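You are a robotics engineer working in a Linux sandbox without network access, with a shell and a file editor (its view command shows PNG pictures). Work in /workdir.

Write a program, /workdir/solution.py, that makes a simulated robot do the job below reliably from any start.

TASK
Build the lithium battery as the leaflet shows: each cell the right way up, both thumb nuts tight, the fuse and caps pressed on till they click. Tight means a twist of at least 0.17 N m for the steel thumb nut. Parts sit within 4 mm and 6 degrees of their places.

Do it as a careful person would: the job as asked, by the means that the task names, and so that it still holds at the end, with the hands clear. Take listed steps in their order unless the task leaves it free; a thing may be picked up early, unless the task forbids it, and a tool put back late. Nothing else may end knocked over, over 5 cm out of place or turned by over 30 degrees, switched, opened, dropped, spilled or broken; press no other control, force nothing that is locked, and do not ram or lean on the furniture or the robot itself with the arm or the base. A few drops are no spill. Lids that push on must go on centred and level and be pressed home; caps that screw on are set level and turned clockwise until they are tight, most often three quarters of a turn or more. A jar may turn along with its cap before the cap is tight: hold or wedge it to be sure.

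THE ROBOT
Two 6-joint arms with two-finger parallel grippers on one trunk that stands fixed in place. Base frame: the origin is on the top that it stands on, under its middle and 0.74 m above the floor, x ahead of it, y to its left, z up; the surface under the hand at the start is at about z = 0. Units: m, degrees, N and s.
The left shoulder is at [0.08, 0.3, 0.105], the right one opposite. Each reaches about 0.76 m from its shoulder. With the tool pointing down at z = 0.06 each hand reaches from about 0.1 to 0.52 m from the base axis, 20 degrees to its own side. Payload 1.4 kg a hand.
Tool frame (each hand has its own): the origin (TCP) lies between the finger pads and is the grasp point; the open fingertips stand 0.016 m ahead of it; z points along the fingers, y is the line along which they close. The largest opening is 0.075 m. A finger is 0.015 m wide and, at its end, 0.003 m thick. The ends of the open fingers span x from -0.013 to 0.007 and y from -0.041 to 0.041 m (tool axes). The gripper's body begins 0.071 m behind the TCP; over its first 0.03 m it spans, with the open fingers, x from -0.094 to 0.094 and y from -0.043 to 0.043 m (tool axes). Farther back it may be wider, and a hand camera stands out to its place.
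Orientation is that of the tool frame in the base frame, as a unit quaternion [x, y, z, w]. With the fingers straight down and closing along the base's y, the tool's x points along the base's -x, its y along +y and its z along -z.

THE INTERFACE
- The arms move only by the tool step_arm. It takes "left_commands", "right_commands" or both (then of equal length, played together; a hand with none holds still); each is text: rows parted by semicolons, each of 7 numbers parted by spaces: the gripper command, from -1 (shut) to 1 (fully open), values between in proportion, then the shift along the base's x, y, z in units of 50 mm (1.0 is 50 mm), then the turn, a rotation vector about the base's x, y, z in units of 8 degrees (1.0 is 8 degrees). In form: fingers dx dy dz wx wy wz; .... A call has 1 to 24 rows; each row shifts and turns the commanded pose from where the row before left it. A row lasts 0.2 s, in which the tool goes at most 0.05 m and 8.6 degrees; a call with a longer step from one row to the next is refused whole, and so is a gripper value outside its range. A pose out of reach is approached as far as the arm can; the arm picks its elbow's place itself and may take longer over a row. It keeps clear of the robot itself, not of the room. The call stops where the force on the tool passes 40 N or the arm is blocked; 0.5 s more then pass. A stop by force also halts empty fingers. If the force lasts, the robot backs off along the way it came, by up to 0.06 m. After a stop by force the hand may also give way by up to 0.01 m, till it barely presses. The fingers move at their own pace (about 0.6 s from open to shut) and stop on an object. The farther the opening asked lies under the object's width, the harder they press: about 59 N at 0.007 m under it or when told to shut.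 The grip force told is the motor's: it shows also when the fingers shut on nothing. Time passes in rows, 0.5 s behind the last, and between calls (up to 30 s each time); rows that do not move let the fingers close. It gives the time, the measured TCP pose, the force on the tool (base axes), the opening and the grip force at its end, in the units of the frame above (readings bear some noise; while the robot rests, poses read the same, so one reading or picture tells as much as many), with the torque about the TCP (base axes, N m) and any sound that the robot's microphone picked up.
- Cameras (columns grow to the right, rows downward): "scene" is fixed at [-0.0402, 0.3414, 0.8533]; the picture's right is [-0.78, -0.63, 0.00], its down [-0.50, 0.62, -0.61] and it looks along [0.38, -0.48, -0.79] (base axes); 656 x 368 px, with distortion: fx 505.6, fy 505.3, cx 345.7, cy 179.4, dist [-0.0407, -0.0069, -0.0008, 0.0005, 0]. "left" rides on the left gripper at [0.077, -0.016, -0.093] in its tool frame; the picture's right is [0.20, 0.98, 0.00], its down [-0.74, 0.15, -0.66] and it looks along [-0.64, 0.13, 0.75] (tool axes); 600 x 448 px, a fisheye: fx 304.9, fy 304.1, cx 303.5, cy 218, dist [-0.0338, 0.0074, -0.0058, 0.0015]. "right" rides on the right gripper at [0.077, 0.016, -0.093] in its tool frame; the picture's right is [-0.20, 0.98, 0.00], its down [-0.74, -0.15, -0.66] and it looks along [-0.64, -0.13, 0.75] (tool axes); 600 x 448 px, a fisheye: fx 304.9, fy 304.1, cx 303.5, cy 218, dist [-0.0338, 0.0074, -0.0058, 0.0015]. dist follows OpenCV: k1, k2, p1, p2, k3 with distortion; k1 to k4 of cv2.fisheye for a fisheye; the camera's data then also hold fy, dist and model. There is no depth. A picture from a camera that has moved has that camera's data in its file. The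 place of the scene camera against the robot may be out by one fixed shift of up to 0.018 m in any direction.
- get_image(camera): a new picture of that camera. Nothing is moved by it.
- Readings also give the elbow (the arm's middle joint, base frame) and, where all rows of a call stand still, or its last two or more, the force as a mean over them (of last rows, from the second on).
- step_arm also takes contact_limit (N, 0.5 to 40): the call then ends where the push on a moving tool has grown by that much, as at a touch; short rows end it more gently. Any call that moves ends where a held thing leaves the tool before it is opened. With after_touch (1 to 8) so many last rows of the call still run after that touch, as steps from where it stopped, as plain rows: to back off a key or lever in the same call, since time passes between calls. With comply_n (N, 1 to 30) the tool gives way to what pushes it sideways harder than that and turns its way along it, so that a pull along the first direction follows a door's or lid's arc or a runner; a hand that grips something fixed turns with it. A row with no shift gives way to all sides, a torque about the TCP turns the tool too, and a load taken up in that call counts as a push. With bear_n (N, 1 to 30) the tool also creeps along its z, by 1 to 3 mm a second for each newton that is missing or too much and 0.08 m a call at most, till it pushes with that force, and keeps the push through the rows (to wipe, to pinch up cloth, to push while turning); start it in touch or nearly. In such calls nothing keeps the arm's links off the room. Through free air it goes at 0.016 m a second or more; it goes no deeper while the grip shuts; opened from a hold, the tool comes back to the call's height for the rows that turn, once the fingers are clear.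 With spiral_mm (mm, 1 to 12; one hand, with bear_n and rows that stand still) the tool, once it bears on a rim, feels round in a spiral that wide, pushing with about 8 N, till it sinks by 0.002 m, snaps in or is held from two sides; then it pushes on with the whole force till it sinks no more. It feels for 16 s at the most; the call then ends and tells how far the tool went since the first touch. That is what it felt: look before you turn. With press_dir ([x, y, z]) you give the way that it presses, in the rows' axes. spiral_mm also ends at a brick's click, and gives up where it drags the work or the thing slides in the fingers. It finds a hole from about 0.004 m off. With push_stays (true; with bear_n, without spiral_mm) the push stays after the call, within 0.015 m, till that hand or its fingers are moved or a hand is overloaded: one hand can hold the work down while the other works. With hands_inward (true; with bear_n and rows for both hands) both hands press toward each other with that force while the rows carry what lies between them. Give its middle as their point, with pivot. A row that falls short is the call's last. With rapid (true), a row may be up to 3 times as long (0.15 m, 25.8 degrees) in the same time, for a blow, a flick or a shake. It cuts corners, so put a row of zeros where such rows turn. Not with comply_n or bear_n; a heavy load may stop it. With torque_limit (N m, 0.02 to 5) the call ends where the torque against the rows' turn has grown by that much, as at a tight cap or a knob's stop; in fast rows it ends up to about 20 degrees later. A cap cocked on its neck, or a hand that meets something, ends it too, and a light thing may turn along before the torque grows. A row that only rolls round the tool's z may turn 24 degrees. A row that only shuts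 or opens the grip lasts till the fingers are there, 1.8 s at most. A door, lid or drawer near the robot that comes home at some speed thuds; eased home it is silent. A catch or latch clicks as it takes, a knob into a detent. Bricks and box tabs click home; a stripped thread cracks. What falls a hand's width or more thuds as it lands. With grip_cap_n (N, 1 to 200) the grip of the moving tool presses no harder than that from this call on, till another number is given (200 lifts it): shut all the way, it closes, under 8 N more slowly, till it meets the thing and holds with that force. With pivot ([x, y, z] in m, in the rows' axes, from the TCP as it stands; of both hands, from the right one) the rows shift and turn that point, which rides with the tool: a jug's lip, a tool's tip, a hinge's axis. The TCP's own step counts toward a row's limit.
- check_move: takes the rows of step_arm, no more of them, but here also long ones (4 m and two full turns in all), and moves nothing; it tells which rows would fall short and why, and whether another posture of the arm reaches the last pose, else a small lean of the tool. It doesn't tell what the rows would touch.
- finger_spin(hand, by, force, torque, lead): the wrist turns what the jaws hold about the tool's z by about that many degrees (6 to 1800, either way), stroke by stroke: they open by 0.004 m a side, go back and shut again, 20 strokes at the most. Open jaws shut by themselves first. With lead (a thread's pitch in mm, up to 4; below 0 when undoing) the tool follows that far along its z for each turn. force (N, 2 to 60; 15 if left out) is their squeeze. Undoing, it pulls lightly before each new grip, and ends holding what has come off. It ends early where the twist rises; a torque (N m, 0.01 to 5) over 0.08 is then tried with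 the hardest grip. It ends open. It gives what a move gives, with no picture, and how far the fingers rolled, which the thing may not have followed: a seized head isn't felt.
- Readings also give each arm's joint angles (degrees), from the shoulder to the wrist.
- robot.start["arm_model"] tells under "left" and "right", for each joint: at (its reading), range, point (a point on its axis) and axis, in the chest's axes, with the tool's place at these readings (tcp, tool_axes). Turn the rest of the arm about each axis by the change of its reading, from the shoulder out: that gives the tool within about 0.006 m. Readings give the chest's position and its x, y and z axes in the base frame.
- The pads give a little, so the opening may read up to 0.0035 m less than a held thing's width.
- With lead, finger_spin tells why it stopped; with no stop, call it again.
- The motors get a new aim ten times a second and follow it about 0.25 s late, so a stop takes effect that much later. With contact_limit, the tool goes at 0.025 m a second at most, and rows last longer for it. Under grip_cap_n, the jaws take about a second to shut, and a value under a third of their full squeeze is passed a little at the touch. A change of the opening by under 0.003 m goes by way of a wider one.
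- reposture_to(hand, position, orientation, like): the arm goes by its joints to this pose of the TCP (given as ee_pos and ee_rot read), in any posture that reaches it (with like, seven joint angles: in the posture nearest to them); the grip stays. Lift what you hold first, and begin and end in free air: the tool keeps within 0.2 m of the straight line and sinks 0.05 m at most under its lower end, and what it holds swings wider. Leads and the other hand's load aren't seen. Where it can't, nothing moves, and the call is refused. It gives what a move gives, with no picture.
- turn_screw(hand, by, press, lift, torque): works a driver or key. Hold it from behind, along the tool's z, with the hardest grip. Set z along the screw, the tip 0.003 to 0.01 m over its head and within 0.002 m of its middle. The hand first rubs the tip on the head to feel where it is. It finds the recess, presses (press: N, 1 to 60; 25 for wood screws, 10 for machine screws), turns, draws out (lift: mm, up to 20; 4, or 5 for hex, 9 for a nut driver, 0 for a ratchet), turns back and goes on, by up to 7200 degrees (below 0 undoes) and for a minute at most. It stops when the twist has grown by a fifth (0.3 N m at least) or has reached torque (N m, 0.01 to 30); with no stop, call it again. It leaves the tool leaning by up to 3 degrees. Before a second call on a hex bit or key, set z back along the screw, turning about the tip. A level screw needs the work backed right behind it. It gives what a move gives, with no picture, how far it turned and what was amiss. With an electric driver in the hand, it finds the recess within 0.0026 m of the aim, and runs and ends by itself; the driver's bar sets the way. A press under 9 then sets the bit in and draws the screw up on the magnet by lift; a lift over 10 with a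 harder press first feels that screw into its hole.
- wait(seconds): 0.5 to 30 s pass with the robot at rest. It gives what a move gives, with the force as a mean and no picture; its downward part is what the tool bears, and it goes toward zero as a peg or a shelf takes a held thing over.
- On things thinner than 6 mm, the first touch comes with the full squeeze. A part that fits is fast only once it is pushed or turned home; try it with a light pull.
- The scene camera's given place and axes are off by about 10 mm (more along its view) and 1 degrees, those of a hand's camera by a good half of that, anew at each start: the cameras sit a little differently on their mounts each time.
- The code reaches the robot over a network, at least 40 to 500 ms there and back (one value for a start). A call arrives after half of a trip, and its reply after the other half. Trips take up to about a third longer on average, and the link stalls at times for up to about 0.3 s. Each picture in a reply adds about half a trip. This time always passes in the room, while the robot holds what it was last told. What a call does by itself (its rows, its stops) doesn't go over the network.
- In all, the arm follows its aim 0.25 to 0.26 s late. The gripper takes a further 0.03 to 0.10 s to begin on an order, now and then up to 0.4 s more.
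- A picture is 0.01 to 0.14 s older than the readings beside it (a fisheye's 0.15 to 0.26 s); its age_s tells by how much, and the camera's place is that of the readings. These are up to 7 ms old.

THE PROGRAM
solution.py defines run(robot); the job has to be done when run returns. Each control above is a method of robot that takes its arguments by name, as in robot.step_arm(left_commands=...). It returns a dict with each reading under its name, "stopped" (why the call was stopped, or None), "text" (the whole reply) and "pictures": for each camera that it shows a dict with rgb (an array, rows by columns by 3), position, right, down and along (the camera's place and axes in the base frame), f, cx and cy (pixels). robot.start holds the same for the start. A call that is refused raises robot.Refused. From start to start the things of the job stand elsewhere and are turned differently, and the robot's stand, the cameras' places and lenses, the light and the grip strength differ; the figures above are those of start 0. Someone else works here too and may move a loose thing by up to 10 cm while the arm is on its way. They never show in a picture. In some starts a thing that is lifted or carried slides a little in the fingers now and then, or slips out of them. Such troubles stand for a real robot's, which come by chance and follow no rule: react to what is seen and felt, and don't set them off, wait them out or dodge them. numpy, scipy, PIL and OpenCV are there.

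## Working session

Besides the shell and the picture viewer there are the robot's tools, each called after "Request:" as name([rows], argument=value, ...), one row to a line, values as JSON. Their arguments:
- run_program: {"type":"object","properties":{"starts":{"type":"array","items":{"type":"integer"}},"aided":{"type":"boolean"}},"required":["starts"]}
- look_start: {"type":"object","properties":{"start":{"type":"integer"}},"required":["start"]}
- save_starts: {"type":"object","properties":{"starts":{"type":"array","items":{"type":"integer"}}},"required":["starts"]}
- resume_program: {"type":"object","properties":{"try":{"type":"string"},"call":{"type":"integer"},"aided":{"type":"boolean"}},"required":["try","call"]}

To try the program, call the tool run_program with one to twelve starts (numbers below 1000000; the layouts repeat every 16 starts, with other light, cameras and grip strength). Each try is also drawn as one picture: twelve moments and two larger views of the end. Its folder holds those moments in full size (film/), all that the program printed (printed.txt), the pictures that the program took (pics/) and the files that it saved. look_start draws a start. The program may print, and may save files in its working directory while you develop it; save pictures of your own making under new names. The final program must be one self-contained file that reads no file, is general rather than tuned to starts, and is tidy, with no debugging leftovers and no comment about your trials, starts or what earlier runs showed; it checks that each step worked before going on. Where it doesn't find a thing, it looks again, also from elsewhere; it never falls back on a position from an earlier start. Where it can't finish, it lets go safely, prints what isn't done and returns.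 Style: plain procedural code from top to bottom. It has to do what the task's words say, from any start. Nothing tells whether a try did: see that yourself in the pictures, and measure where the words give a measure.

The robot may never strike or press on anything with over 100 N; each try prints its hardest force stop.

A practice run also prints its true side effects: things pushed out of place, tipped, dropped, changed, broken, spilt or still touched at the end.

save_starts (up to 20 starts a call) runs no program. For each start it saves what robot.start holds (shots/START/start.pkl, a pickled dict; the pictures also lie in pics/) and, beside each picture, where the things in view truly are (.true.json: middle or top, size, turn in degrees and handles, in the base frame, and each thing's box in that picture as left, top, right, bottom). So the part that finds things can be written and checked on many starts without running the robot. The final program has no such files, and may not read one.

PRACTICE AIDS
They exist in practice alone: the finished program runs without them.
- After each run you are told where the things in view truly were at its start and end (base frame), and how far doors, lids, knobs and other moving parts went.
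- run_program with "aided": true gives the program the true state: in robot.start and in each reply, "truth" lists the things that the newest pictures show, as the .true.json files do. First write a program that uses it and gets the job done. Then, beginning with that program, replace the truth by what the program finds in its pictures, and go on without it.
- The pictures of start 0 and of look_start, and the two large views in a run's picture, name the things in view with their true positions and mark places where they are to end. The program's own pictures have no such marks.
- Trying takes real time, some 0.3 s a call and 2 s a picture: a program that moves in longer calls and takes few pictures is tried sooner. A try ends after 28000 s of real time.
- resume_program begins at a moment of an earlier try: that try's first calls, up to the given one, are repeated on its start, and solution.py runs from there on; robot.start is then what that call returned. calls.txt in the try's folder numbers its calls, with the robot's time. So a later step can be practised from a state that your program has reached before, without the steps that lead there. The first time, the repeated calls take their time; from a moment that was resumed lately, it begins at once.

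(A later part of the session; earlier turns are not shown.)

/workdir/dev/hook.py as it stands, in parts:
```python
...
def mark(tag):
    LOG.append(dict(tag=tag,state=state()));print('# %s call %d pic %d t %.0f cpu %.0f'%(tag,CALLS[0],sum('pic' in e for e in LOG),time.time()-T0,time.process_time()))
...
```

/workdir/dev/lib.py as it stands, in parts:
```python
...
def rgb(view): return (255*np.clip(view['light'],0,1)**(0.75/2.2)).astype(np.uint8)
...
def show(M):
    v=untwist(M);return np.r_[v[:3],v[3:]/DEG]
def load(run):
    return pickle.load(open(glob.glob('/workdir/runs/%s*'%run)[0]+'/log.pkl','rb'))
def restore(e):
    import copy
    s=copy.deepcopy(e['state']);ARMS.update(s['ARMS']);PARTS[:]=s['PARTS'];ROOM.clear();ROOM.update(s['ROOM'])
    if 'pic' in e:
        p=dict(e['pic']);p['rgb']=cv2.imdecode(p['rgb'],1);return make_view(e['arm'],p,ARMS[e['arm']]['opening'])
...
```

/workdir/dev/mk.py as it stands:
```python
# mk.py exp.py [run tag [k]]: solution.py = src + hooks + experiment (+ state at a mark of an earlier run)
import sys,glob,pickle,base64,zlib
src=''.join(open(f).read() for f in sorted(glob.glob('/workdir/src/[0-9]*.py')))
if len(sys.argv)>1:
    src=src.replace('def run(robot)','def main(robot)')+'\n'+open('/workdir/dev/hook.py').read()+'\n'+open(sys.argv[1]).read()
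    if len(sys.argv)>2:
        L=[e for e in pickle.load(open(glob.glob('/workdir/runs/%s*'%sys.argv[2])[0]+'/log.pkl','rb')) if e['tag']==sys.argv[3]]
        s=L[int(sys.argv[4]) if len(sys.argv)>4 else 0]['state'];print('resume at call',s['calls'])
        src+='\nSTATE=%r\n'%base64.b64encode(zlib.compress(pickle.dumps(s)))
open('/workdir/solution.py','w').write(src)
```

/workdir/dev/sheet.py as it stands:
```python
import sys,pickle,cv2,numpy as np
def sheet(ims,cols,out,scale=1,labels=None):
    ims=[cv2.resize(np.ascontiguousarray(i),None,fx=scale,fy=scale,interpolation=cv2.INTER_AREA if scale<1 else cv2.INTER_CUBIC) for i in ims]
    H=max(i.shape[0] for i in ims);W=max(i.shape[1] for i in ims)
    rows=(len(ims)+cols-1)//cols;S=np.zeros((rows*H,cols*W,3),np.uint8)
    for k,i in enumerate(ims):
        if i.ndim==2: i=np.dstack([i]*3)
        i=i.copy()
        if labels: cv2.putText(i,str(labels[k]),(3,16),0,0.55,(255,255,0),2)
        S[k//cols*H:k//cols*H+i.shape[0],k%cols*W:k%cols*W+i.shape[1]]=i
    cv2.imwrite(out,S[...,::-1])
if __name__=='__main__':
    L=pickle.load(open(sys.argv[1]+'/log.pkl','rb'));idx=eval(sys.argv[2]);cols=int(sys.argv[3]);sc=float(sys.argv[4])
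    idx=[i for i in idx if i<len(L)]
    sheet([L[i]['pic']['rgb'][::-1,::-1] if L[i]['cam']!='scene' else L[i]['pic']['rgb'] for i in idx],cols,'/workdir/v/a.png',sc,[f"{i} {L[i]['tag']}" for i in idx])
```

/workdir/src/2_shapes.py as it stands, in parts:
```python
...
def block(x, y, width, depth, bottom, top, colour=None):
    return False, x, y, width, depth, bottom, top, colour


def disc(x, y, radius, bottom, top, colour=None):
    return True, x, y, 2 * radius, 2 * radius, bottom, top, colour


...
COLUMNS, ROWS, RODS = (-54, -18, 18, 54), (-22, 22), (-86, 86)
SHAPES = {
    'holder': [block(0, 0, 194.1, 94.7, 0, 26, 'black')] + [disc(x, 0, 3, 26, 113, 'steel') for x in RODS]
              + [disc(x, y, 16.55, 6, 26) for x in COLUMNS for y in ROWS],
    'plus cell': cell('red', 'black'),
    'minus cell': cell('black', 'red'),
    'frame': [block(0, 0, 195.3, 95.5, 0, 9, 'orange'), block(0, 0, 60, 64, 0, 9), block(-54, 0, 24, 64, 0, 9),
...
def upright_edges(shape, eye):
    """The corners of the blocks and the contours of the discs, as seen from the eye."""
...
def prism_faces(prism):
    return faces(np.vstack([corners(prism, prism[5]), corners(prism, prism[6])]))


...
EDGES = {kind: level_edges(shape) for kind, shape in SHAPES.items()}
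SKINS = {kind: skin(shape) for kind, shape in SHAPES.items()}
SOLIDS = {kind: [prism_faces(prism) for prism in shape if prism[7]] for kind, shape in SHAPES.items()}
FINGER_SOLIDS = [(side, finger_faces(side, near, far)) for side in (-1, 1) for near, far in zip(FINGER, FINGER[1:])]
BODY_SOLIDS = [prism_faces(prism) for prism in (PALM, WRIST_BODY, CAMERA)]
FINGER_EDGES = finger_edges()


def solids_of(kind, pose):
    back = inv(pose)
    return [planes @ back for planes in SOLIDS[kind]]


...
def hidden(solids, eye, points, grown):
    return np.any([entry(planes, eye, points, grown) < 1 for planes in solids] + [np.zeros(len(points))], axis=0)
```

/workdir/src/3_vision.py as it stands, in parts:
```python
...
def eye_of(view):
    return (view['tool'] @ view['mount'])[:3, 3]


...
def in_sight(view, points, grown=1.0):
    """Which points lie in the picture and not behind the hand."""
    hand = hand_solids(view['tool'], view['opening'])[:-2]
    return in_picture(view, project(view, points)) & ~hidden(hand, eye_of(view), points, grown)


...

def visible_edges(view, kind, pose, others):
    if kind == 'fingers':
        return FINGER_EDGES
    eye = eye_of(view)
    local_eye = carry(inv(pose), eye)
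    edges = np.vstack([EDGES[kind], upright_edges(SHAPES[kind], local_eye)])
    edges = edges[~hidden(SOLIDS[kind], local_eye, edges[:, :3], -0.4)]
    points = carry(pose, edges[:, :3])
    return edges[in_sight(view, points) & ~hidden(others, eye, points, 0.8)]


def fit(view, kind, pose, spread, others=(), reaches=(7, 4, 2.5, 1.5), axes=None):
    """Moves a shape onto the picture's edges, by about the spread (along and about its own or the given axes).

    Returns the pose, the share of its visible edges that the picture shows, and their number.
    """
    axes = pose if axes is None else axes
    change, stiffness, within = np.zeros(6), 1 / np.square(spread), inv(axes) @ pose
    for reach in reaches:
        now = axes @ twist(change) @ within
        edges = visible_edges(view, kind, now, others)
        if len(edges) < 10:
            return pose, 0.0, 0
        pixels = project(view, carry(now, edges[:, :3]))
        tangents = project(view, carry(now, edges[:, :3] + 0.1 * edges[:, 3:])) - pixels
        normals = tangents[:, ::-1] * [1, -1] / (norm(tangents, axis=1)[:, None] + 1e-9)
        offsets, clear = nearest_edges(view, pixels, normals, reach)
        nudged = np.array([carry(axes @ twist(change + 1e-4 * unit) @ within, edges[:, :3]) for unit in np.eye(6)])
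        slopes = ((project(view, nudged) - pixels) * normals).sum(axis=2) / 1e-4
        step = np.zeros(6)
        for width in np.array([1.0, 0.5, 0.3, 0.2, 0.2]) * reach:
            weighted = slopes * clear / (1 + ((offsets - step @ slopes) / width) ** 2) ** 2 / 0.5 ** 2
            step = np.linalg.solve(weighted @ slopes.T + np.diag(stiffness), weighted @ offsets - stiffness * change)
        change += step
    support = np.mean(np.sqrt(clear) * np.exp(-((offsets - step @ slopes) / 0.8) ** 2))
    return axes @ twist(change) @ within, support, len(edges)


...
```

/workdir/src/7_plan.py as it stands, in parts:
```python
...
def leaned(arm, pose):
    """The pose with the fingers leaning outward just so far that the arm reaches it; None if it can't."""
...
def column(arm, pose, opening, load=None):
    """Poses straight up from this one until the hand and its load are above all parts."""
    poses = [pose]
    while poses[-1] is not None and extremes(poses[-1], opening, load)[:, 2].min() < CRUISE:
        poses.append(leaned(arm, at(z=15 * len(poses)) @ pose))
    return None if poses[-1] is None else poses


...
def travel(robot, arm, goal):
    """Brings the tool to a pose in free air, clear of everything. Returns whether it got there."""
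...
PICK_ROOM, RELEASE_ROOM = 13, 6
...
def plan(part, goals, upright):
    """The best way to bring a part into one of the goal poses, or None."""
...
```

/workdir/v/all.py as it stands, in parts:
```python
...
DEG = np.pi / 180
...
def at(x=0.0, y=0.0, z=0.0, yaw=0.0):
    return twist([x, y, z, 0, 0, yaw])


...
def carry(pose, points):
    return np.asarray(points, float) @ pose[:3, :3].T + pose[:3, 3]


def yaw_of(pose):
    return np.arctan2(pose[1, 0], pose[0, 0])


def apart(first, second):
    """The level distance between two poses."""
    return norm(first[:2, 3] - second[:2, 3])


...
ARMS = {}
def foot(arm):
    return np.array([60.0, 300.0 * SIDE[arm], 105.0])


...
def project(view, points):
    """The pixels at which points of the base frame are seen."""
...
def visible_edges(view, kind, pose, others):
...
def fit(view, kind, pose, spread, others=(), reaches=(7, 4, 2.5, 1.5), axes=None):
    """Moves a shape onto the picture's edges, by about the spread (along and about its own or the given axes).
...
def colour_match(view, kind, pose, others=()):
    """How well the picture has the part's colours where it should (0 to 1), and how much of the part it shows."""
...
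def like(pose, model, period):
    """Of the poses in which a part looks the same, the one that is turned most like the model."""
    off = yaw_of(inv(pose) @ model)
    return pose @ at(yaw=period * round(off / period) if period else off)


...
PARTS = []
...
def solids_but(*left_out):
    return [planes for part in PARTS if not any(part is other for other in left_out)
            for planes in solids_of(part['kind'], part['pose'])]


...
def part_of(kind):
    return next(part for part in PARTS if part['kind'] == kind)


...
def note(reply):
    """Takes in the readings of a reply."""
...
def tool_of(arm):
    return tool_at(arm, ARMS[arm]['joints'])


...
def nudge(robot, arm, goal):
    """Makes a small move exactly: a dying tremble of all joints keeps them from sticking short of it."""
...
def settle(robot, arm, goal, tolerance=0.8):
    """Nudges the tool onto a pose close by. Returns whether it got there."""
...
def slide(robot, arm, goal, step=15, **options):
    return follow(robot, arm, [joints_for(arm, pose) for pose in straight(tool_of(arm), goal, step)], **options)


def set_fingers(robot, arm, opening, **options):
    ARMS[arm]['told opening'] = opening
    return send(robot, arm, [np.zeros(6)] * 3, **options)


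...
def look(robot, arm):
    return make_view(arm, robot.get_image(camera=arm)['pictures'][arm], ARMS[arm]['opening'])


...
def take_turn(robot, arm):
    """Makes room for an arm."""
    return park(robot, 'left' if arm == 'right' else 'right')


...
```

Request:
resume_program(try="012_start0", call=27)

```text
start 0: the program ran to its end; ended at 288 s after 108 calls; force stops 0; side effects: none; picture: runs/013_start0/film.png
truly, at the start (base frame, m): 
truly, at the end (base frame, m): black cell holder middle [0.358, -0.092, 0.057], turned -89.0 degrees; lithium cell middle [0.337, -0.11, 0.041], turned -134.0 degrees; lithium cell middle [0.361, 0.154, 0.035], turned -87.0 degrees; lithium cell middle [0.382, -0.146, 0.041], turned -152.0 degrees; lithium cell middle [0.393, 0.098, 0.035], turned -93.0 degrees; lithium cell middle [0.303, 0.104, 0.035], turned -137.0 degrees; lithium cell middle [0.438, 0.042, 0.035], turned -104.0 degrees; lithium cell middle [0.306, 0.182, 0.035], turned -58.0 degrees; lithium cell middle [0.38, -0.073, 0.041], turned 32.0 degrees; orange cell frame middle [0.253, -0.359, 0.005], turned -54.0 degrees; wide copper link middle [0.467, -0.133, 0.009], turned -99.0 degrees; red terminal link middle [0.466, 0.199, 0.019], turned -16.0 degrees; black terminal link middle [0.502, 0.006, 0.019], turned -4.0 degrees; grey battery cover middle [0.439, -0.329, 0.016], turned -85.0 degrees; steel thumb nut middle [0.167, -0.096, 0.009], turned -101.0 degrees; steel thumb nut middle [0.22, -0.17, 0.009], turned 108.0 degrees
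1.   0.4 -0.5  0.3]
   minus cell moved [ 0.5 -0.8 -0.6 -0.3  0.4  0. ] sup 0.71 n 121 match 0.82 shown 0.77
   holder moved [ 0.7 -0.5  0.5  0.   0.1  0. ] sup 0.85 n 250 match 0.83 shown 0.49
end [ 0.8  0.1 -2.1  0.  -0.2  0.3]
# placed call 104 pic 18 t 293 cpu 6
minus cell right 0.978744532135745 [-0.   0.  62.   0.  35.4  0. ]
   minus cell moved [-0.3  0.1  1.4 -0.4  0.5 -0. ] sup 0.54 n 177 match 0.29 shown 1.00
   minus cell moved [-1.   0.6  0.1  0.5 -0.1  0. ] sup 0.62 n 173 match 0.41 shown 1.00
miss [ 0.4 -0.5 -0.7 -0.   0.2 -0. ]
miss [ 0.4 -0.5 -0.7 -0.   0.2 -0. ]
w 30.8 58.7
   minus cell moved [ 0.2 -0.5  0.5  0.   0.3 -0. ] sup 0.63 n 139 match 0.64 shown 0.83
in hand [-0.7 -0.3 -0.8  0.   0.1  0. ]
   minus cell moved [-0.4 -0.1  0.2 -0.1  0.2  0. ] sup 0.73 n 139 match 0.67 shown 0.83
   holder moved [ 3.8  1.2  1.9 -0.4 -0.4 -0. ] sup 0.77 n 322 match 0.81 shown 0.67
   minus cell moved [ 0.1 -0.1 -0.1 -0.  -0.1 -0. ] sup 0.62 n 139 match 0.70 shown 0.84
   holder moved [-1.4  0.1 -1.   0.1 -0.   0.1] sup 0.66 n 234 match 0.70 shown 0.63
# hover call 119 pic 23 t 335 cpu 8
   minus cell moved [ 0.1 -0.1 -0.  -0.1 -0.1  0. ] sup 0.63 n 139 match 0.66 shown 0.84
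   holder moved [ 0.1  0.2  0.1 -0.1  0.1  0. ] sup 0.64 n 221 match 0.69 shown 0.58
off [ 0.6 -0.5 22.8 -0.1 -0.2 -0.1] [-0.4  0.8 -1.2]
   minus cell moved [-0.   0.   0.1  0.   0.   0. ] sup 0.63 n 139 match 0.66 shown 0.84
   holder moved [ 0. -0.  0. -0.  0.  0.] sup 0.65 n 222 match 0.70 shown 0.58
off [ 0.7 -0.4 22.8 -0.1 -0.2 -0.1] [-0.4  0.8 -1.2]
   minus cell moved [ 0.   0.1 -0.2  0.1  0.1 -0. ] sup 0.66 n 139 match 0.68 shown 0.84
   holder moved [-0.3  0.  -0.1  0.2 -0.1 -0. ] sup 0.64 n 220 match 0.70 shown 0.58
off [ 0.4 -0.4 22.6  0.1 -0.3 -0.1] [-0.4  0.8 -1.2]
18 [ 0.5 -1.7 18.  -0.3 -0.2 -0. ] [ 0.4  0.3 -0.7]
14 [-0.3  0.  14.9 -0.   0.  -0. ] [ 0.5  0.5 -2.2]
8 [ 0.5  0.2  8.6 -0.1  0.1  0.1] [-1.  -0.7 -1.6]
0 [ 1.   0.1 -0.1 -0.1 -0.2 -0. ] [-1.1  0.7 -1.2]
-4 [-0.4 -0.2 -2.2  0.1  0.1  0.1] [-1.4 -1.3  0.2]
   minus cell moved [-0.5  0.1  0.2  0.   0.3  0. ] sup 0.67 n 87 match 0.84 shown 0.61
   holder moved [-0.6  0.2 -0.7  0.   0.1 -0. ] sup 0.58 n 194 match 0.70 shown 0.52
off [-1.  -0.5 -1.1  0.1  0.3  0.2]
   minus cell moved [ 0.3  1.1 -0.3  0.4  0.  -0. ] sup 0.55 n 122 match 0.90 shown 0.77
   holder moved [ 1.3 -0.7  0.9 -0.2 -0.   0. ] sup 0.67 n 260 match 0.69 shown 0.65
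end [ 0.3 -0.3 -2.3  0.3  0.4  0.1]
# placed call 135 pic 28 t 374 cpu 8
```

```bash
cd /workdir; head -62 runs/013_start0/printed.txt; export OMP_NUM_THREADS=1; cat > dev/vw.py <<'E'
# vw.py run "indices" [cols] [scale] : logged pictures with the believed poses of the parts near the tool (state after the fit)
exec(open('/workdir/dev/lib.py').read())
L=load(sys.argv[1]);I=[i for i,e in enumerate(L) if 'pic' in e];ims=[];lab=[]
for k in eval(sys.argv[2]):
    if k>=len(I): continue
    e=L[I[k]];v=restore(e);nx=L[min(I[k]+1,len(L)-1)]['state']['PARTS']
    if len(nx)==len(PARTS): 
        for p,q in zip(PARTS,nx):
            if p is not ARMS[e['arm']]['held']: p['pose']=q['pose'] if apart(p['pose'],q['pose'])<15 else p['pose']
            elif 'in hand' in q: p['pose']=v['tool']@q['in hand']
    s=3;im=cv2.resize(rgb(v),None,fx=s,fy=s,interpolation=cv2.INTER_CUBIC)
    if not os.environ.get('RAW'):
      for p in PARTS:
        if apart(p['pose'],v['tool'])<130:
            E=visible_edges(v,p['kind'],p['pose'],solids_but(p))
            for u in (project(v,carry(p['pose'],E[:,:3]))+0.5)*s-0.5: cv2.circle(im,tuple((u*16).round().astype(int)),16,(0,255,0) if p is not ARMS[e['arm']]['held'] else (255,0,255),-1,cv2.LINE_AA,4)
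    x0,x1,y0,y1=eval(os.environ.get('CROP','130,470,20,330'))
    ims.append(im[y0*s:y1*s,x0*s:x1*s][::-1,::-1]);lab.append('%d %s c%d'%(k%len(I),e['tag'],e['state']['calls']))
sheet(ims,int(sys.argv[3]) if len(sys.argv)>3 else 3,'/workdir/v/a.png',float(sys.argv[4]) if len(sys.argv)>4 else 0.55,lab)
E
python3 dev/vw.py 013 "[0,1,2,4,6,-1]"
```

```text
plus cell right 0.8333333333333333 [-0.   0.  62.   0.  35.4  0. ]
   plus cell moved [-3.2  0.6  0.8 -0.1  2.  -0. ] sup 0.68 n 177 match 0.60 shown 1.00
   plus cell moved [-0.8  0.3  0.5  0.7  0.8 -0. ] sup 0.69 n 177 match 0.67 shown 1.00
miss [ 0.1  0.3  0.6  0.1 -0.  -0. ]
miss [ 0.1  0.3  0.6  0.1 -0.  -0. ]
w 30.8 59.1
   plus cell moved [ 2.8 -0.7 -0.3 -0.2 -2.4 -0.2] sup 0.66 n 139 match 0.63 shown 0.82
in hand [-4.2 -0.6 -2.2 -1.   0.8  0.2]
   plus cell moved [-0.5 -0.1  0.3 -0.2  0.2  0.1] sup 0.69 n 139 match 0.67 shown 0.82
   holder moved [ 0.6  0.1  2.2 -0.8  0.4 -0.4] sup 0.86 n 314 match 0.98 shown 0.47
   plus cell moved [ 0.1  0.1 -0.1  0.1 -0.1  0. ] sup 0.67 n 139 match 0.67 shown 0.82
   holder moved [-0.7  0.4 -2.2  0.7 -0.6  0.2] sup 0.86 n 252 match 0.76 shown 0.40
# hover call 41 pic 5 t 100 cpu 3
   plus cell moved [ 0.  -0.1  0.  -0.1 -0.   0. ] sup 0.65 n 139 match 0.67 shown 0.82
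   holder moved [-1.4 -0.7 -0.2  0.1 -0.   0.3] sup 0.86 n 243 match 0.76 shown 0.38
off [ 0.6 -0.  22.6 -0.3  0.2 -0.2] [ 0.4 -0.8 -1.4]
   plus cell moved [-0.  -0.1 -0.1 -0.1  0.1 -0. ] sup 0.64 n 140 match 0.68 shown 0.81
   holder moved [ 1.   0.7  0.3 -0.1 -0.1 -0.2] sup 0.83 n 243 match 0.77 shown 0.36
off [-1.   1.3 23.7  0.3  0.2  0.2] [ 1.1  0.6 -1.2]
   plus cell moved [-0.  -0.1  0.1 -0.1 -0.   0. ] sup 0.66 n 140 match 0.68 shown 0.82
   holder moved [-0.9 -0.7  0.1 -0.1  0.   0.2] sup 0.85 n 245 match 0.79 shown 0.38
off [ 0.6  0.4 22.6 -0.   0.  -0. ] [ 0.2 -0.2 -1.3]
18 [ 0.2  1.4 19.4  0.4 -0.   0.1] [ 1.  -0.2 -1. ]
14 [ 0.2 -0.4 14.8  0.1  0.  -0.1] [-0.2  0.  -2. ]
8 [ 0.1 -0.  10.4  0.3 -0.1 -0.1] [-1.  -0.2 -1.3]
0 [ 0.  -0.1  0.4  0.1  0.  -0.1] [-0.5 -1.8 -0.6]
-4 [ 0.   0.3 -1.4  0.3  0.1 -0.3] [-1.4 -1.8 -0.9]
   plus cell moved [-2.7  0.3  0.5  0.1  2.   0. ] sup 0.73 n 85 match 0.83 shown 0.59
   holder moved [-0.   0.6 -0.5  0.1  0.1 -0.1] sup 0.88 n 234 match 0.72 shown 0.37
off [-2.8  0.6 -0.5  0.3  2.1 -0.1]
   plus cell moved [ 0.3 -0.8 -0.4  0.3  0.4 -0. ] sup 0.75 n 122 match 0.85 shown 0.79
   holder moved [ 0.1 -0.8  0.2  0.2  0.1  0.1] sup 0.85 n 267 match 0.73 shown 0.53
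end [-2.5  0.6 -1.1  0.4  2.5 -0.1]
# placed call 71 pic 10 t 188 cpu 3
minus cell right 0.8683570562621404 [-0.   0.  62.   0.  35.4  0. ]
   minus cell moved [-2.  -1.7  0.9 -0.6 -0.   0. ] sup 0.67 n 177 match 0.34 shown 1.00
   minus cell moved [-1.1  0.7  0.1  0.2  0.1 -0. ] sup 0.65 n 172 match 0.52 shown 1.00
miss [-1.  -0.5  0.4  0.1  0.  -0.4]
miss [-1.  -0.5  0.4  0.1  0.  -0.4]
w 30.700000000000003 59.1
   minus cell moved [-0.3 -0.   0.1  0.7  0.5  0.1] sup 0.69 n 142 match 0.68 shown 0.82
in hand [ 0.5 -0.4 -0.8 -0.7  0.4  0.2]
   minus cell moved [-0.  -0.2  0.2 -0.2 -0.2  0. ] sup 0.78 n 142 match 0.70 shown 0.82
   holder moved [ 1.1  1.   1.5 -0.4  0.7 -0.6] sup 0.82 n 308 match 0.95 shown 0.67
   minus cell moved [-0.1  0.   0.2  0.  -0.   0. ] sup 0.74 n 142 match 0.70 shown 0.82
   holder moved [-0.9 -0.3 -1.6  0.8 -0.7  0.5] sup 0.84 n 212 match 0.84 shown 0.45
# hover call 88 pic 15 t 253 cpu 5
   minus cell moved [ 0.1 -0.1 -0.1 -0.1 -0.1  0. ] sup 0.74 n 142 match 0.68 shown 0.82
   holder moved [ 0.4  0.3  0.3  0.1  0.1 -0.1] sup 0.86 n 207 match 0.82 shown 0.44
off [-0.   0.4 22.8 -0.1 -0.  -0. ] [-0.8  0.  -1.7]
18 [ 0.4 -0.1 18.6  0.  -0.1 -0.1] [ 0.9  0.  -1.7]
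14 [ 0.3  0.3 14.8  0.1 -0.1 -0.1] [ 0.   0.4 -0.8]
8 [-0.4 -0.2  8.5  0.3  0.1 -0. ] [ 0.1  0.9 -0.9]
0 [-0.4 -0.   3.6  0.3  0.1  0.1] [-0.4 -0.5 -1.4]
-4 [-0.2  0.1 -1.6  0.1  0.2  0.2] [ 0.8 -0.8  0.7]
   minus cell moved [ 1.   0.3  0.   0.2 -0.8  0. ] sup 0.72 n 87 match 0.84 shown 0.59
   holder moved [-0.3  0.4 -0.6  0.1 -0.  -0.1] sup 0.86 n 222 match 0.81 shown 0.47
off [ 0.8  0.3 -1.   0.4 -0.5  0.3]
   minus cell moved [ 0.5 -0.8 -0.6 -0.3  0.4  0. ] sup 0.71 n 121 match 0.82 shown 0.77
   holder moved [ 0.7 -0.5  0.5  0.   0.1  0. ] sup 0.85 n 250 match 0.83 shown 0.49
end [ 0.8  0.1 -2.1  0.  -0.2  0.3]
# placed call 104 pic 18 t 293 cpu 6
```

View /workdir/v/a.png

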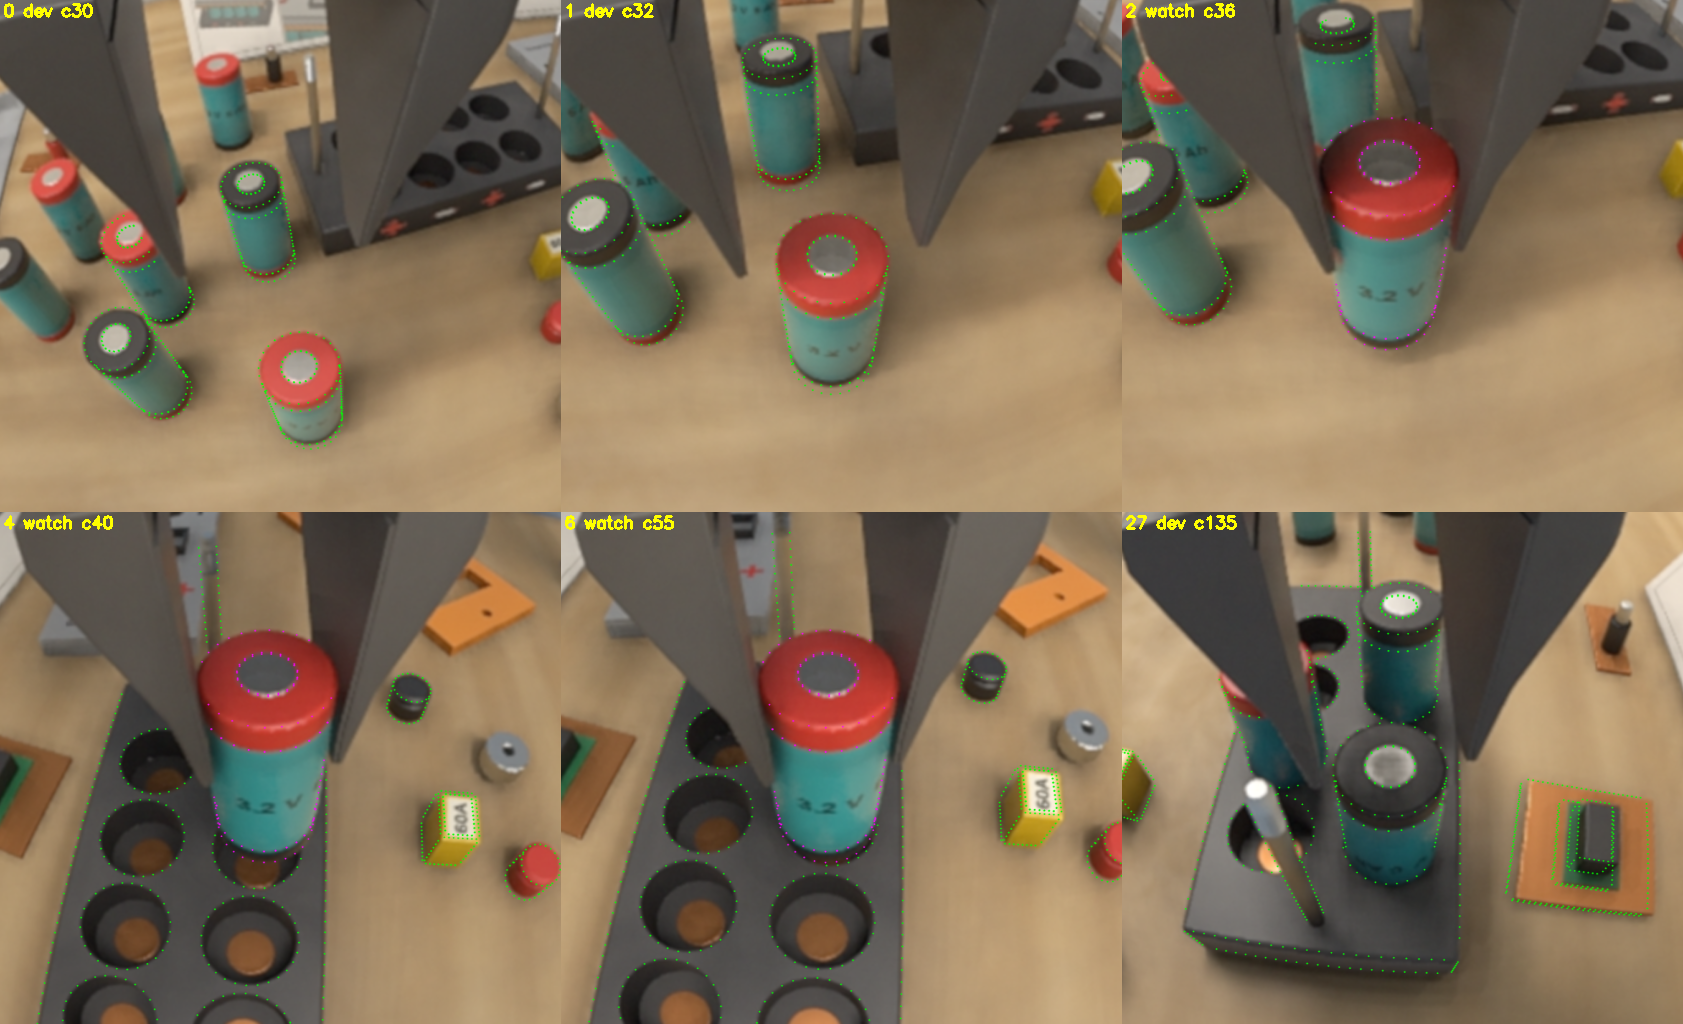

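```bash
cd /workdir; cat > dev/x0.py <<'E'
NEAR = np.array([4, 4, 2, 0.5*DEG, 0.5*DEG, 3*DEG])
IN_HAND = np.array([4, 1, 4, 1*DEG, 8*DEG, 3*DEG])
def sight(view,part,spread=NEAR,axes=None,quiet=False):
    others=solids_but(part)
    pose,support,count=fit(view,part['kind'],part['pose'],spread,others,(10,7,4,2.5,1.5),axes)
    match,shown=colour_match(view,part['kind'],pose,others)
    if not quiet: print('   %s'%part['kind'],show(inv(part['pose'])@pose),'s%.2f n%d m%.2f v%.2f'%(support,count,match,shown))
    if part['seat'] is not None or part['kind']=='holder':
        ch=pose@inv(part['pose'])
        if axes is None and part.get('anchor'):
            for o in PARTS:
                if o is not part and (o['seat'] is not None or o['kind']=='holder'): o['pose']=ch@o['pose']
    part['pose']=pose
def watch(robot,arm,anchor,quiet=False):
    view=look(robot,arm);p=ARMS[arm]['held']
    p['pose']=view['tool']@p['in hand'];sight(view,p,IN_HAND,view['tool'],quiet);p['in hand']=inv(view['tool'])@p['pose']
    if anchor: anchor['anchor']=1;sight(view,anchor,quiet=quiet);anchor['anchor']=0
    return view
def F(robot,arm): return np.array(robot.last[arm+'_contact_force'])
def xpick(robot,p,w,quiet=False):
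    arm=w['arm'];print(p['kind'],arm,round(w['cost'],2),show(w['grasp']))
    take_turn(robot,arm);ARMS[arm]['told opening']=w['width']+PICK_ROOM;p['pose']=w['start']
    ok=travel(robot,arm,column(arm,w['start']@w['grasp'],45)[-1]);assert ok;sight(look(robot,arm),p,quiet=quiet)
    g=lambda: at(*p['pose'][:3,3],yaw_of(p['pose']))@w['grasp']
    ok=travel(robot,arm,leaned(arm,at(z=32)@g()));assert ok;sight(look(robot,arm),p,quiet=quiet)
    slide(robot,arm,g());settle(robot,arm,g(),1.0)
    if not quiet: sight(look(robot,arm),p);print('miss',show(inv(g())@tool_of(arm)))
    r=set_fingers(robot,arm,0);print('w',round(ARMS[arm]['opening'],1),r[arm+'_grip_force'])
    p['in hand']=inv(tool_of(arm))@p['pose'];ARMS[arm]['held']=p
    slide(robot,arm,leaned(arm,at(z=25)@tool_of(arm)));watch(robot,arm,None,quiet);print('in hand',show(p['in hand']@w['grasp']))
def xhover(robot,p,w,A,seat,entry,quiet=False):
    arm=w['arm']
    goal=lambda z: A['pose']@at(z=z)@seat@inv(p['in hand'])
    ok=travel(robot,arm,column(arm,goal(0),32,(p['kind'],p['in hand']))[-1]);assert ok;watch(robot,arm,A,quiet)
    ok=travel(robot,arm,leaned(arm,goal(entry+12)));assert ok;watch(robot,arm,A,quiet)
    for i in range(3):
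        settle(robot,arm,goal(entry+3),0.6);watch(robot,arm,A,quiet);e=show(inv(A['pose']@seat)@p['pose']);print('off',e)
        if norm(e[:2])<0.7 and (abs(e[5])<0.4 or p['kind'] not in('frame','cover')): break
    return goal
def xdown(robot,p,w,A,seat,goal,zs):
    arm=w['arm']
    for z in zs:
        nudge(robot,arm,goal(z));print(z,show(inv(A['pose']@seat)@tool_of(arm)@p['in hand']),F(robot,arm))
def xrelease(robot,p,w,A,seat,quiet=False):
    arm=w['arm'];watch(robot,arm,A,quiet);print('off',show(inv(A['pose']@seat)@p['pose']))
    nudge(robot,arm,tool_of(arm));set_fingers(robot,arm,w['width']+RELEASE_ROOM);ARMS[arm]['held']=None;p['seat']=seat
    slide(robot,arm,leaned(arm,at(z=35)@tool_of(arm)));v=look(robot,arm);sight(v,p,quiet=quiet);A['anchor']=0;sight(v,A,quiet=quiet);print('end',show(inv(A['pose']@seat)@p['pose']))
def xall(robot,p,A,seats,entry,quiet=False):
    w=plan(p,[A['pose']@g for g in seats],entry+5);seat=inv(A['pose'])@w['end']
    xpick(robot,p,w,quiet);goal=xhover(robot,p,w,A,seat,entry,quiet);mark('hover '+p['kind'])
    xdown(robot,p,w,A,seat,goal,[entry-2,entry-6]+list(range(entry-15,0,-10))+[-3]);xrelease(robot,p,w,A,seat,quiet);mark('placed '+p['kind'])
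E
cat dev/x0.py > dev/e8.py; cat >> dev/e8.py <<'E'
def dev(robot):
    note(robot.start);H=part_of('holder')
    free={'plus cell':[at(x,y,6) for x in COLUMNS[::2] for y in ROWS],'minus cell':[at(x,y,6) for x in COLUMNS[1::2] for y in ROWS]}
    for k in range(5):
        p=sorted([p for p in PARTS if 'cell' in p['kind'] and p['seat'] is None],key=lambda p:norm(p['pose'][:2,3]-foot('right')[:2]))[0]
        xall(robot,p,H,[g for g in free[p['kind']] if all(o['seat'] is None or apart(o['seat'],g)>1 for o in PARTS)],20,True)
    mark('cells')
    xall(robot,part_of('frame'),H,[at(z=76)],37)
E
python3 dev/mk.py dev/e8.py 013_start0 placed 2
```

```text
resume at call 135
```

Request:
resume_program(try="013_start0", call=135)

```text
start 0: the program ran to its end; ended at 549 s after 126 calls; force stops 0; side effects: none; picture: runs/014_start0/film.png
truly, at the start (base frame, m): 
truly, at the end (base frame, m): black cell holder middle [0.358, -0.092, 0.057], turned -89.0 degrees; lithium cell middle [0.337, -0.11, 0.041], turned -134.0 degrees; lithium cell middle [0.361, 0.154, 0.035], turned -87.0 degrees; lithium cell middle [0.382, -0.146, 0.041], turned -152.0 degrees; lithium cell middle [0.338, -0.147, 0.041], turned -167.0 degrees; lithium cell middle [0.335, -0.038, 0.041], turned 61.0 degrees; lithium cell middle [0.381, -0.109, 0.041], turned -11.0 degrees; lithium cell middle [0.306, 0.182, 0.035], turned -58.0 degrees; lithium cell middle [0.38, -0.073, 0.041], turned 32.0 degrees; orange cell frame middle [0.253, -0.359, 0.005], turned -54.0 degrees; wide copper link middle [0.467, -0.133, 0.009], turned -99.0 degrees; red terminal link middle [0.466, 0.199, 0.019], turned -16.0 degrees; black terminal link middle [0.502, 0.006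, 0.019], turned -4.0 degrees; grey battery cover middle [0.439, -0.329, 0.016], turned -85.0 degrees; steel thumb nut middle [0.167, -0.096, 0.009], turned -101.0 degrees; steel thumb nut middle [0.22, -0.17, 0.009], turned 108.0 degrees
plus cell left 0.93 [-0.   0.  62.   0.  35.4  0. ]
w 31.1 58.4
in hand [-2.4  0.2 -0.8  0.4  0.7 -0.2]
off [-0.2 -0.6 23.8 -0.1 -0.2  0.3]
# hover plus cell call 160 pic 6 t 338 cpu 2
18 [ 0.2 -0.7 18.5 -0.1 -0.   0.1] [ 0.4 -0.3 -1.8]
14 [ 0.2  0.4 15.4  0.1 -0.1 -0. ] [ 0.2  0.4 -1.4]
5 [-0.5  2.  10.9  0.9  0.4 -0.1] [-1.5  2.  -1. ]
-3 [-1.9  1.8 10.4  1.2  0.7  0.1] [-1.6  0.3  4.1]
off [-2.7  1.8 16.1  1.4  1.7 -0.1]
end [-2.1  0.  11.2  1.   1.7  0. ]
# placed plus cell call 169 pic 8 t 360 cpu 3
plus cell right 1.38 [ -1.6   0.   63.5   0.  156.    0. ]
w 30.5 59.0
in hand [ 1.  -0.3 -0.8 -0.2  1.4  0.7]
off [-4.6 -1.4 24.8  0.8  1.3 -0.8]
off [ 0.7 -1.5 23.7 -0.3  0.3  0.2]
off [ 1.2 -1.4 22.4  0.1 -0.3  0.2]
# hover plus cell call 207 pic 16 t 453 cpu 5
18 [ 0.8 -1.8 18.8 -0.2 -0.1 -0. ] [ 0.8  0.3 -0.6]
14 [ 0.1  0.2 14.1 -0.1 -0.  -0.1] [ 0.6 -0.3 -0.5]
5 [-0.8 -0.2  8.1 -0.4 -0.1 -0.1] [-0.1  0.1 -0.5]
-3 [-0.7 -0.1 -0.1 -0.   0.1  0. ] [0.4 0.2 0.3]
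off [ 5.8 -1.5 -2.  -0.9 -0.9  1.5]
end [ 6.  -5.6 -4.6 -1.3 -1.   1. ]
# placed plus cell call 216 pic 18 t 474 cpu 6
minus cell left 1.53 [ -1.6   0.   63.5   0.  156.    0. ]
w 30.9 59.5
in hand [-2.1 -0.1 -1.   0.2  1.3 -0.9]
off [ 0.8 -1.2 27.6  0.  -0.1  0. ]
off [-0.4 -1.  19.7 -0.2  0.3  0.5]
off [ 0.7 -0.8 21.4  0.1  0.  -0.3]
# hover minus cell call 252 pic 26 t 551 cpu 10
18 [ 0.7  1.3 18.6  0.4 -0.2 -0.1] [ 1.6 -2.3 -0.4]
14 [-1.5  1.4 12.   0.2  0.3  0.1] [-1.1  3.7 -3.1]
5 [-0.2  1.6  7.1  0.1  0.1  0.1] [ 1.7 -1.1 -2. ]
-3 [ 0.5  0.1  0.4  0.2 -0.3  0.1] [ 0.2 -1.2 -0.8]
off [ 6.  -0.5 -2.5  1.8 -0.9  0.8]
end [ 4.5  4.4 -2.4  2.4 -0.5  0.7]
# placed minus cell call 261 pic 28 t 571 cpu 11
Traceback (most recent call last):
  File "solution.py", line 1079, in run
    dev(w)
    ~~~^^^
  File "solution.py", line 1139, in dev
    xall(robot,p,H,[g for g in free[p['kind']] if all(o['seat'] is None or apart(o['seat'],g)>1 for o in PARTS)],20,True)
    ~~~~^^^^^^^^^^^^^^^^^^^^^^^^^^^^^^^^^^^^^^^^^^^^^^^^^^^^^^^^^^^^^^^^^^^^^^^^^^^^^^^^^^^^^^^^^^^^^^^^^^^^^^^^^^^^^^^^^
  File "solution.py", line 1131, in xall
    w=plan(p,[A['pose']@g for g in seats],entry+5);seat=inv(A['pose'])@w['end']
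                                                                       ~^^^^^^^
TypeError: 'NoneType' object is not subscriptable
```

```bash
cd /workdir; export OMP_NUM_THREADS=1; cat runs/014_start0/printed.txt | head -14; CROP=100,500,10,380 python3 dev/vw.py 014 "[5,6,7,15,16,17,25,26,27]" 3 0.45
```

```text
plus cell left 0.93 [-0.   0.  62.   0.  35.4  0. ]
w 31.1 58.4
in hand [-2.4  0.2 -0.8  0.4  0.7 -0.2]
off [-0.2 -0.6 23.8 -0.1 -0.2  0.3]
# hover plus cell call 160 pic 6 t 338 cpu 2
18 [ 0.2 -0.7 18.5 -0.1 -0.   0.1] [ 0.4 -0.3 -1.8]
14 [ 0.2  0.4 15.4  0.1 -0.1 -0. ] [ 0.2  0.4 -1.4]
5 [-0.5  2.  10.9  0.9  0.4 -0.1] [-1.5  2.  -1. ]
-3 [-1.9  1.8 10.4  1.2  0.7  0.1] [-1.6  0.3  4.1]
off [-2.7  1.8 16.1  1.4  1.7 -0.1]
end [-2.1  0.  11.2  1.   1.7  0. ]
# placed plus cell call 169 pic 8 t 360 cpu 3
plus cell right 1.38 [ -1.6   0.   63.5   0.  156.    0. ]
w 30.5 59.0
```

View /workdir/v/a.png

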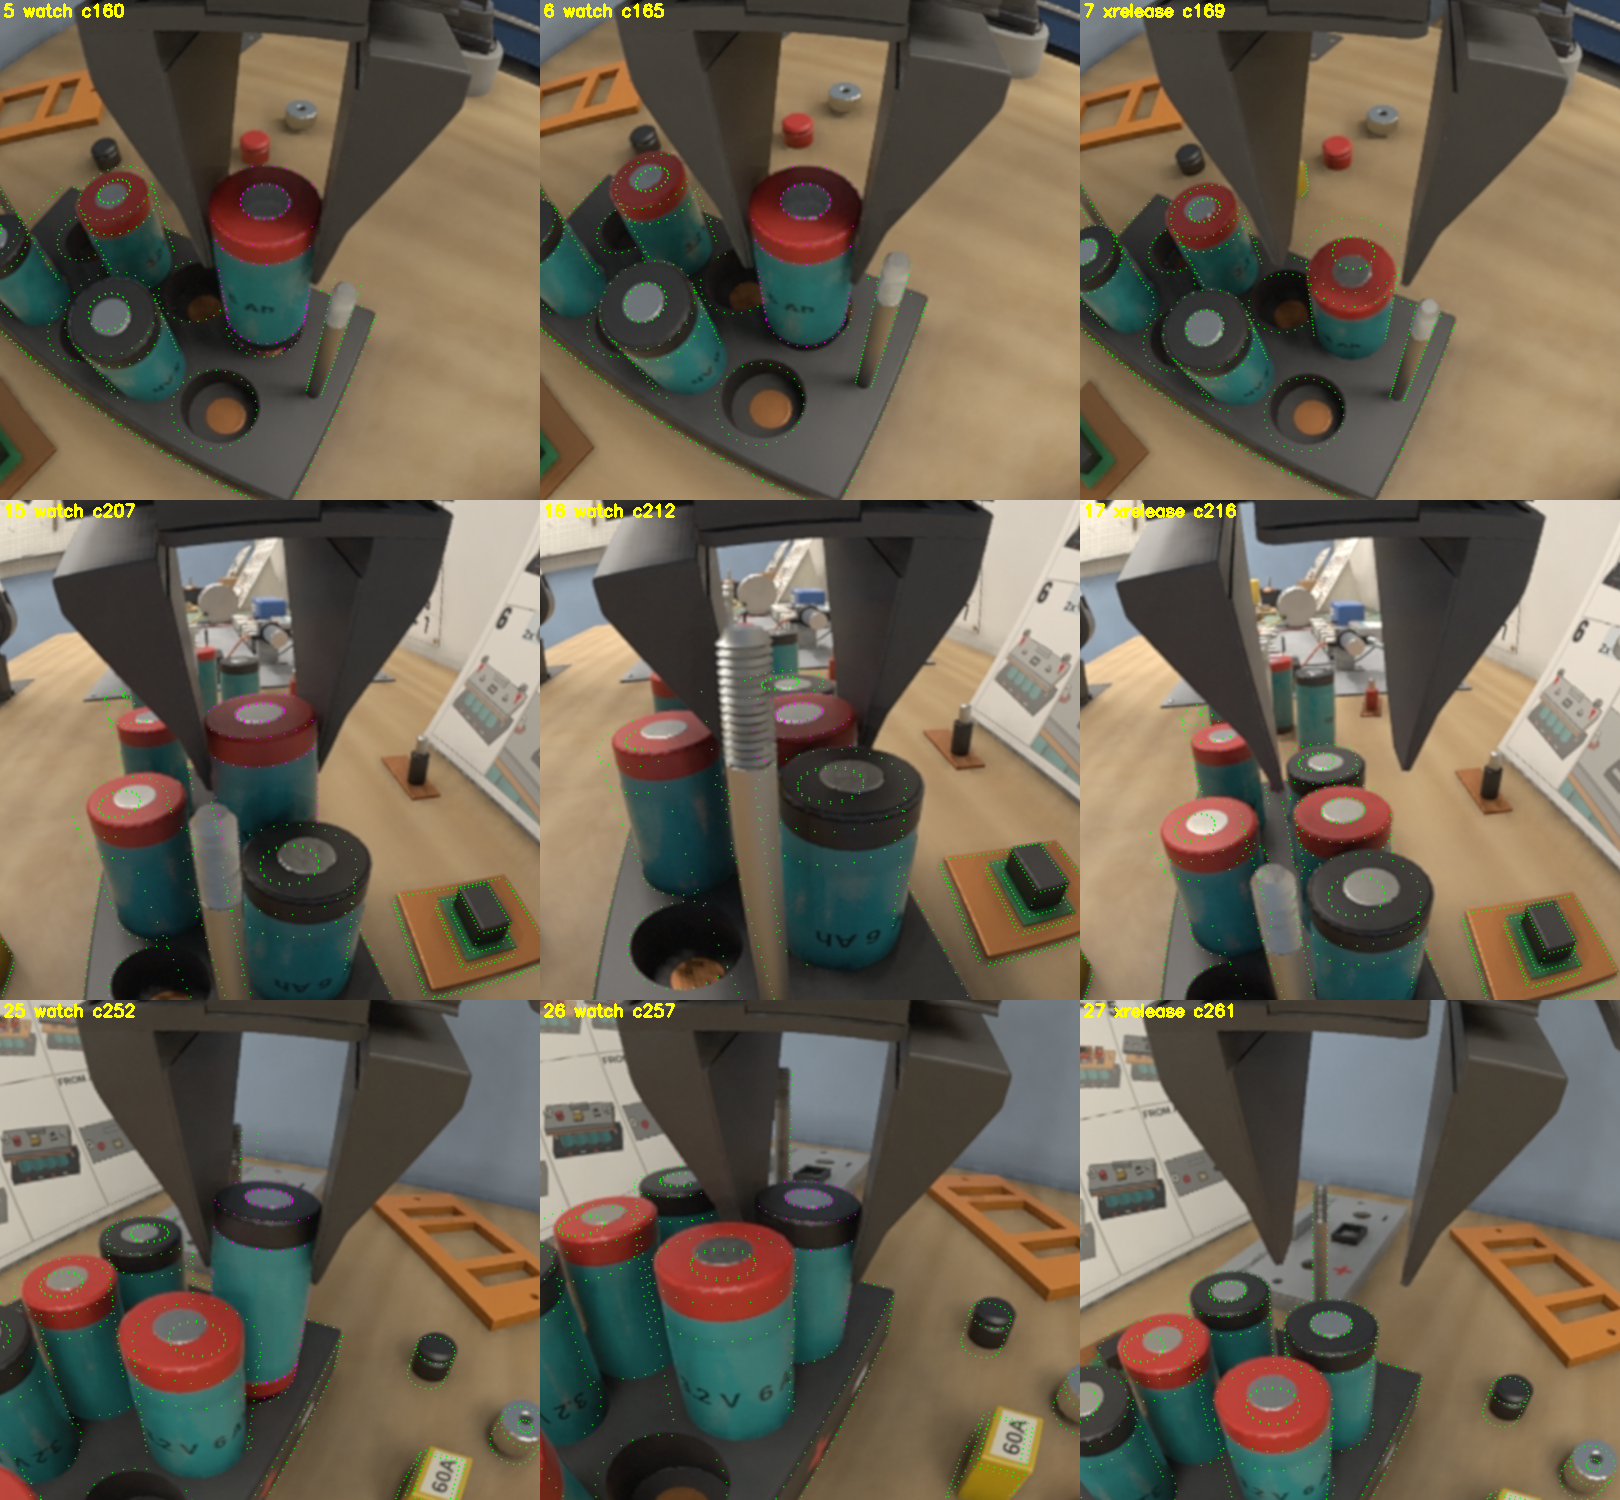

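```bash
cd /workdir; python3 - <<'E'
p='src/2_shapes.py';s=open(p).read()
s=s.replace("""SOLIDS = {kind: [prism_faces(prism) for prism in shape if prism[7]] for kind, shape in SHAPES.items()}
""","""SOLIDS = {kind: [prism_faces(prism) for prism in shape if prism[7]] for kind, shape in SHAPES.items()}
SOLIDS['plus cell'] = SOLIDS['minus cell'] = [prism_faces(disc(0, 0, 16, 0.5, 69.8))]
SOLIDS['frame'] = ([prism_faces(block(0, y, 195.3, 15.8, 0, 9)) for y in (-39.9, 39.9)]
                   + [prism_faces(block(side * x, 0, width, 70, 0, 9)) for side in (-1, 1) for x, width in ((36, 12), (81.8, 31.6))])
""")
open(p,'w').write(s)
p='src/3_vision.py';s=open(p).read()
a=s.index('def visible_edges');b=s.index('def fit(')
s=s[:a]+'''def visible_edges(view, kind, pose, others, riders=()):
    """The edges, in its own frame, that the camera sees of a shape and of the parts (kind, pose on it) that it bears."""
    if kind == 'fingers':
        return FINGER_EDGES
    eye, edges, solids = eye_of(view), [], []
    for piece, within in [(kind, np.eye(4)), *riders]:
        own = np.vstack([EDGES[piece], upright_edges(SHAPES[piece], carry(inv(pose @ within), eye))])
        edges.append(np.hstack([carry(within, own[:, :3]), own[:, 3:] @ within[:3, :3].T]))
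        solids += solids_of(piece, within)
    edges = np.vstack(edges)
    edges = edges[~hidden(solids, carry(inv(pose), eye), edges[:, :3], -0.4)]
    points = carry(pose, edges[:, :3])
    return edges[in_sight(view, points) & ~hidden(others, eye, points, 0.8)]


'''+s[b:]
s=s.replace("reaches=(7, 4, 2.5, 1.5), axes=None):","reaches=(7, 4, 2.5, 1.5), axes=None, riders=()):").replace("visible_edges(view, kind, now, others)","visible_edges(view, kind, now, others, riders)")
open(p,'w').write(s)
p='dev/x0.py';s=open(p).read()
a=s.index('def sight');b=s.index('def F(')
s=s[:a]+'''SHAKEN=np.array([5,5,5,1.2*DEG,1.2*DEG,1.5*DEG])
def sight(view,part,spread=NEAR,axes=None,quiet=False):
    others=solids_but(part)
    pose,support,count=fit(view,part['kind'],part['pose'],spread,others,(10,7,4,2.5,1.5),axes)
    match,shown=colour_match(view,part['kind'],pose,others)
    if not quiet: print('   %s'%part['kind'],show(inv(part['pose'])@pose),'s%.2f n%d m%.2f v%.2f'%(support,count,match,shown))
    part['pose']=pose
def stack(view,quiet=False):
    H=part_of('holder');R=[p for p in PARTS if p['seat'] is not None]
    for p in R: p['pose']=H['pose']@p['seat']
    pose,support,count=fit(view,'holder',H['pose'],SHAKEN,solids_but(H,*R),(16,10,7,4,2.5,1.5),view['tool'],[(p['kind'],p['seat']) for p in R])
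    if not quiet: print('   stack',show(inv(H['pose'])@pose),'s%.2f n%d'%(support,count))
    H['pose']=pose
    for p in R: p['pose']=H['pose']@p['seat']
def watch(robot,arm,anchor,quiet=False):
    view=look(robot,arm);p=ARMS[arm]['held']
    p['pose']=view['tool']@p['in hand'];sight(view,p,IN_HAND,view['tool'],quiet);p['in hand']=inv(view['tool'])@p['pose']
    if anchor:
        stack(view,quiet)
        if anchor['kind']!='holder': sight(view,anchor,np.array([1,1,.5,.2*DEG,.2*DEG,.5*DEG]),quiet=quiet);anchor['seat']=inv(part_of('holder')['pose'])@anchor['pose']
    return view
'''+s[b:]
s=s.replace("""ARMS[arm]['held']=None;p['seat']=seat
    slide(robot,arm,leaned(arm,at(z=35)@tool_of(arm)));v=look(robot,arm);sight(v,p,quiet=quiet);A['anchor']=0;sight(v,A,quiet=quiet);print('end',show(inv(A['pose']@seat)@p['pose']))""",
"""ARMS[arm]['held']=None;p['seat']=inv(part_of('holder')['pose'])@A['pose']@seat
    slide(robot,arm,leaned(arm,at(z=35)@tool_of(arm)));v=look(robot,arm);stack(v,quiet);sight(v,p,quiet=quiet);print('end',show(inv(A['pose']@seat)@p['pose']))
    if 'cell' not in p['kind']: p['seat']=inv(part_of('holder')['pose'])@p['pose']""")
open(p,'w').write(s)
E
cat dev/x0.py > dev/e9.py; cat >> dev/e9.py <<'E'
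def dev(robot):
    note(robot.start);H=part_of('holder');arm='left';p=ARMS[arm]['held'];seat=like(at(-54,-22,6),inv(H['pose'])@p['pose'],0)
    goal=lambda z,dx=0,dy=0: H['pose']@at(dx,dy,z)@seat@inv(p['in hand'])
    off=lambda: show(inv(H['pose']@at(-54,-22,6))@p['pose'])[:5]
    for dx,dy in((0,0),(1.5,0),(0,1.5),(-2.5,0),(0,-3.5)):
        watch(robot,arm,H,True)
        for i in range(2): settle(robot,arm,goal(22.5,dx,dy),0.5);watch(robot,arm,H,True)
        print('== start',off());h0=H['pose'].copy()
        r=note(robot.step_arm(left_commands=';'.join(['-1 0 0 0 0 0 0']*3),bear_n=10,spiral_mm=4,press_dir=[0,0,-1]));print(r['t'],F(robot,arm))
        watch(robot,arm,H);print('after',off())
        ARMS[arm]['heading']=np.zeros(6)
        slide(robot,arm,goal(30));watch(robot,arm,H,True);print('up',off(),'holder',show(inv(h0)@H['pose']))
E
python3 dev/mk.py dev/e9.py 014_start0 "hover plus cell" 0
```

```text
resume at call 160
```

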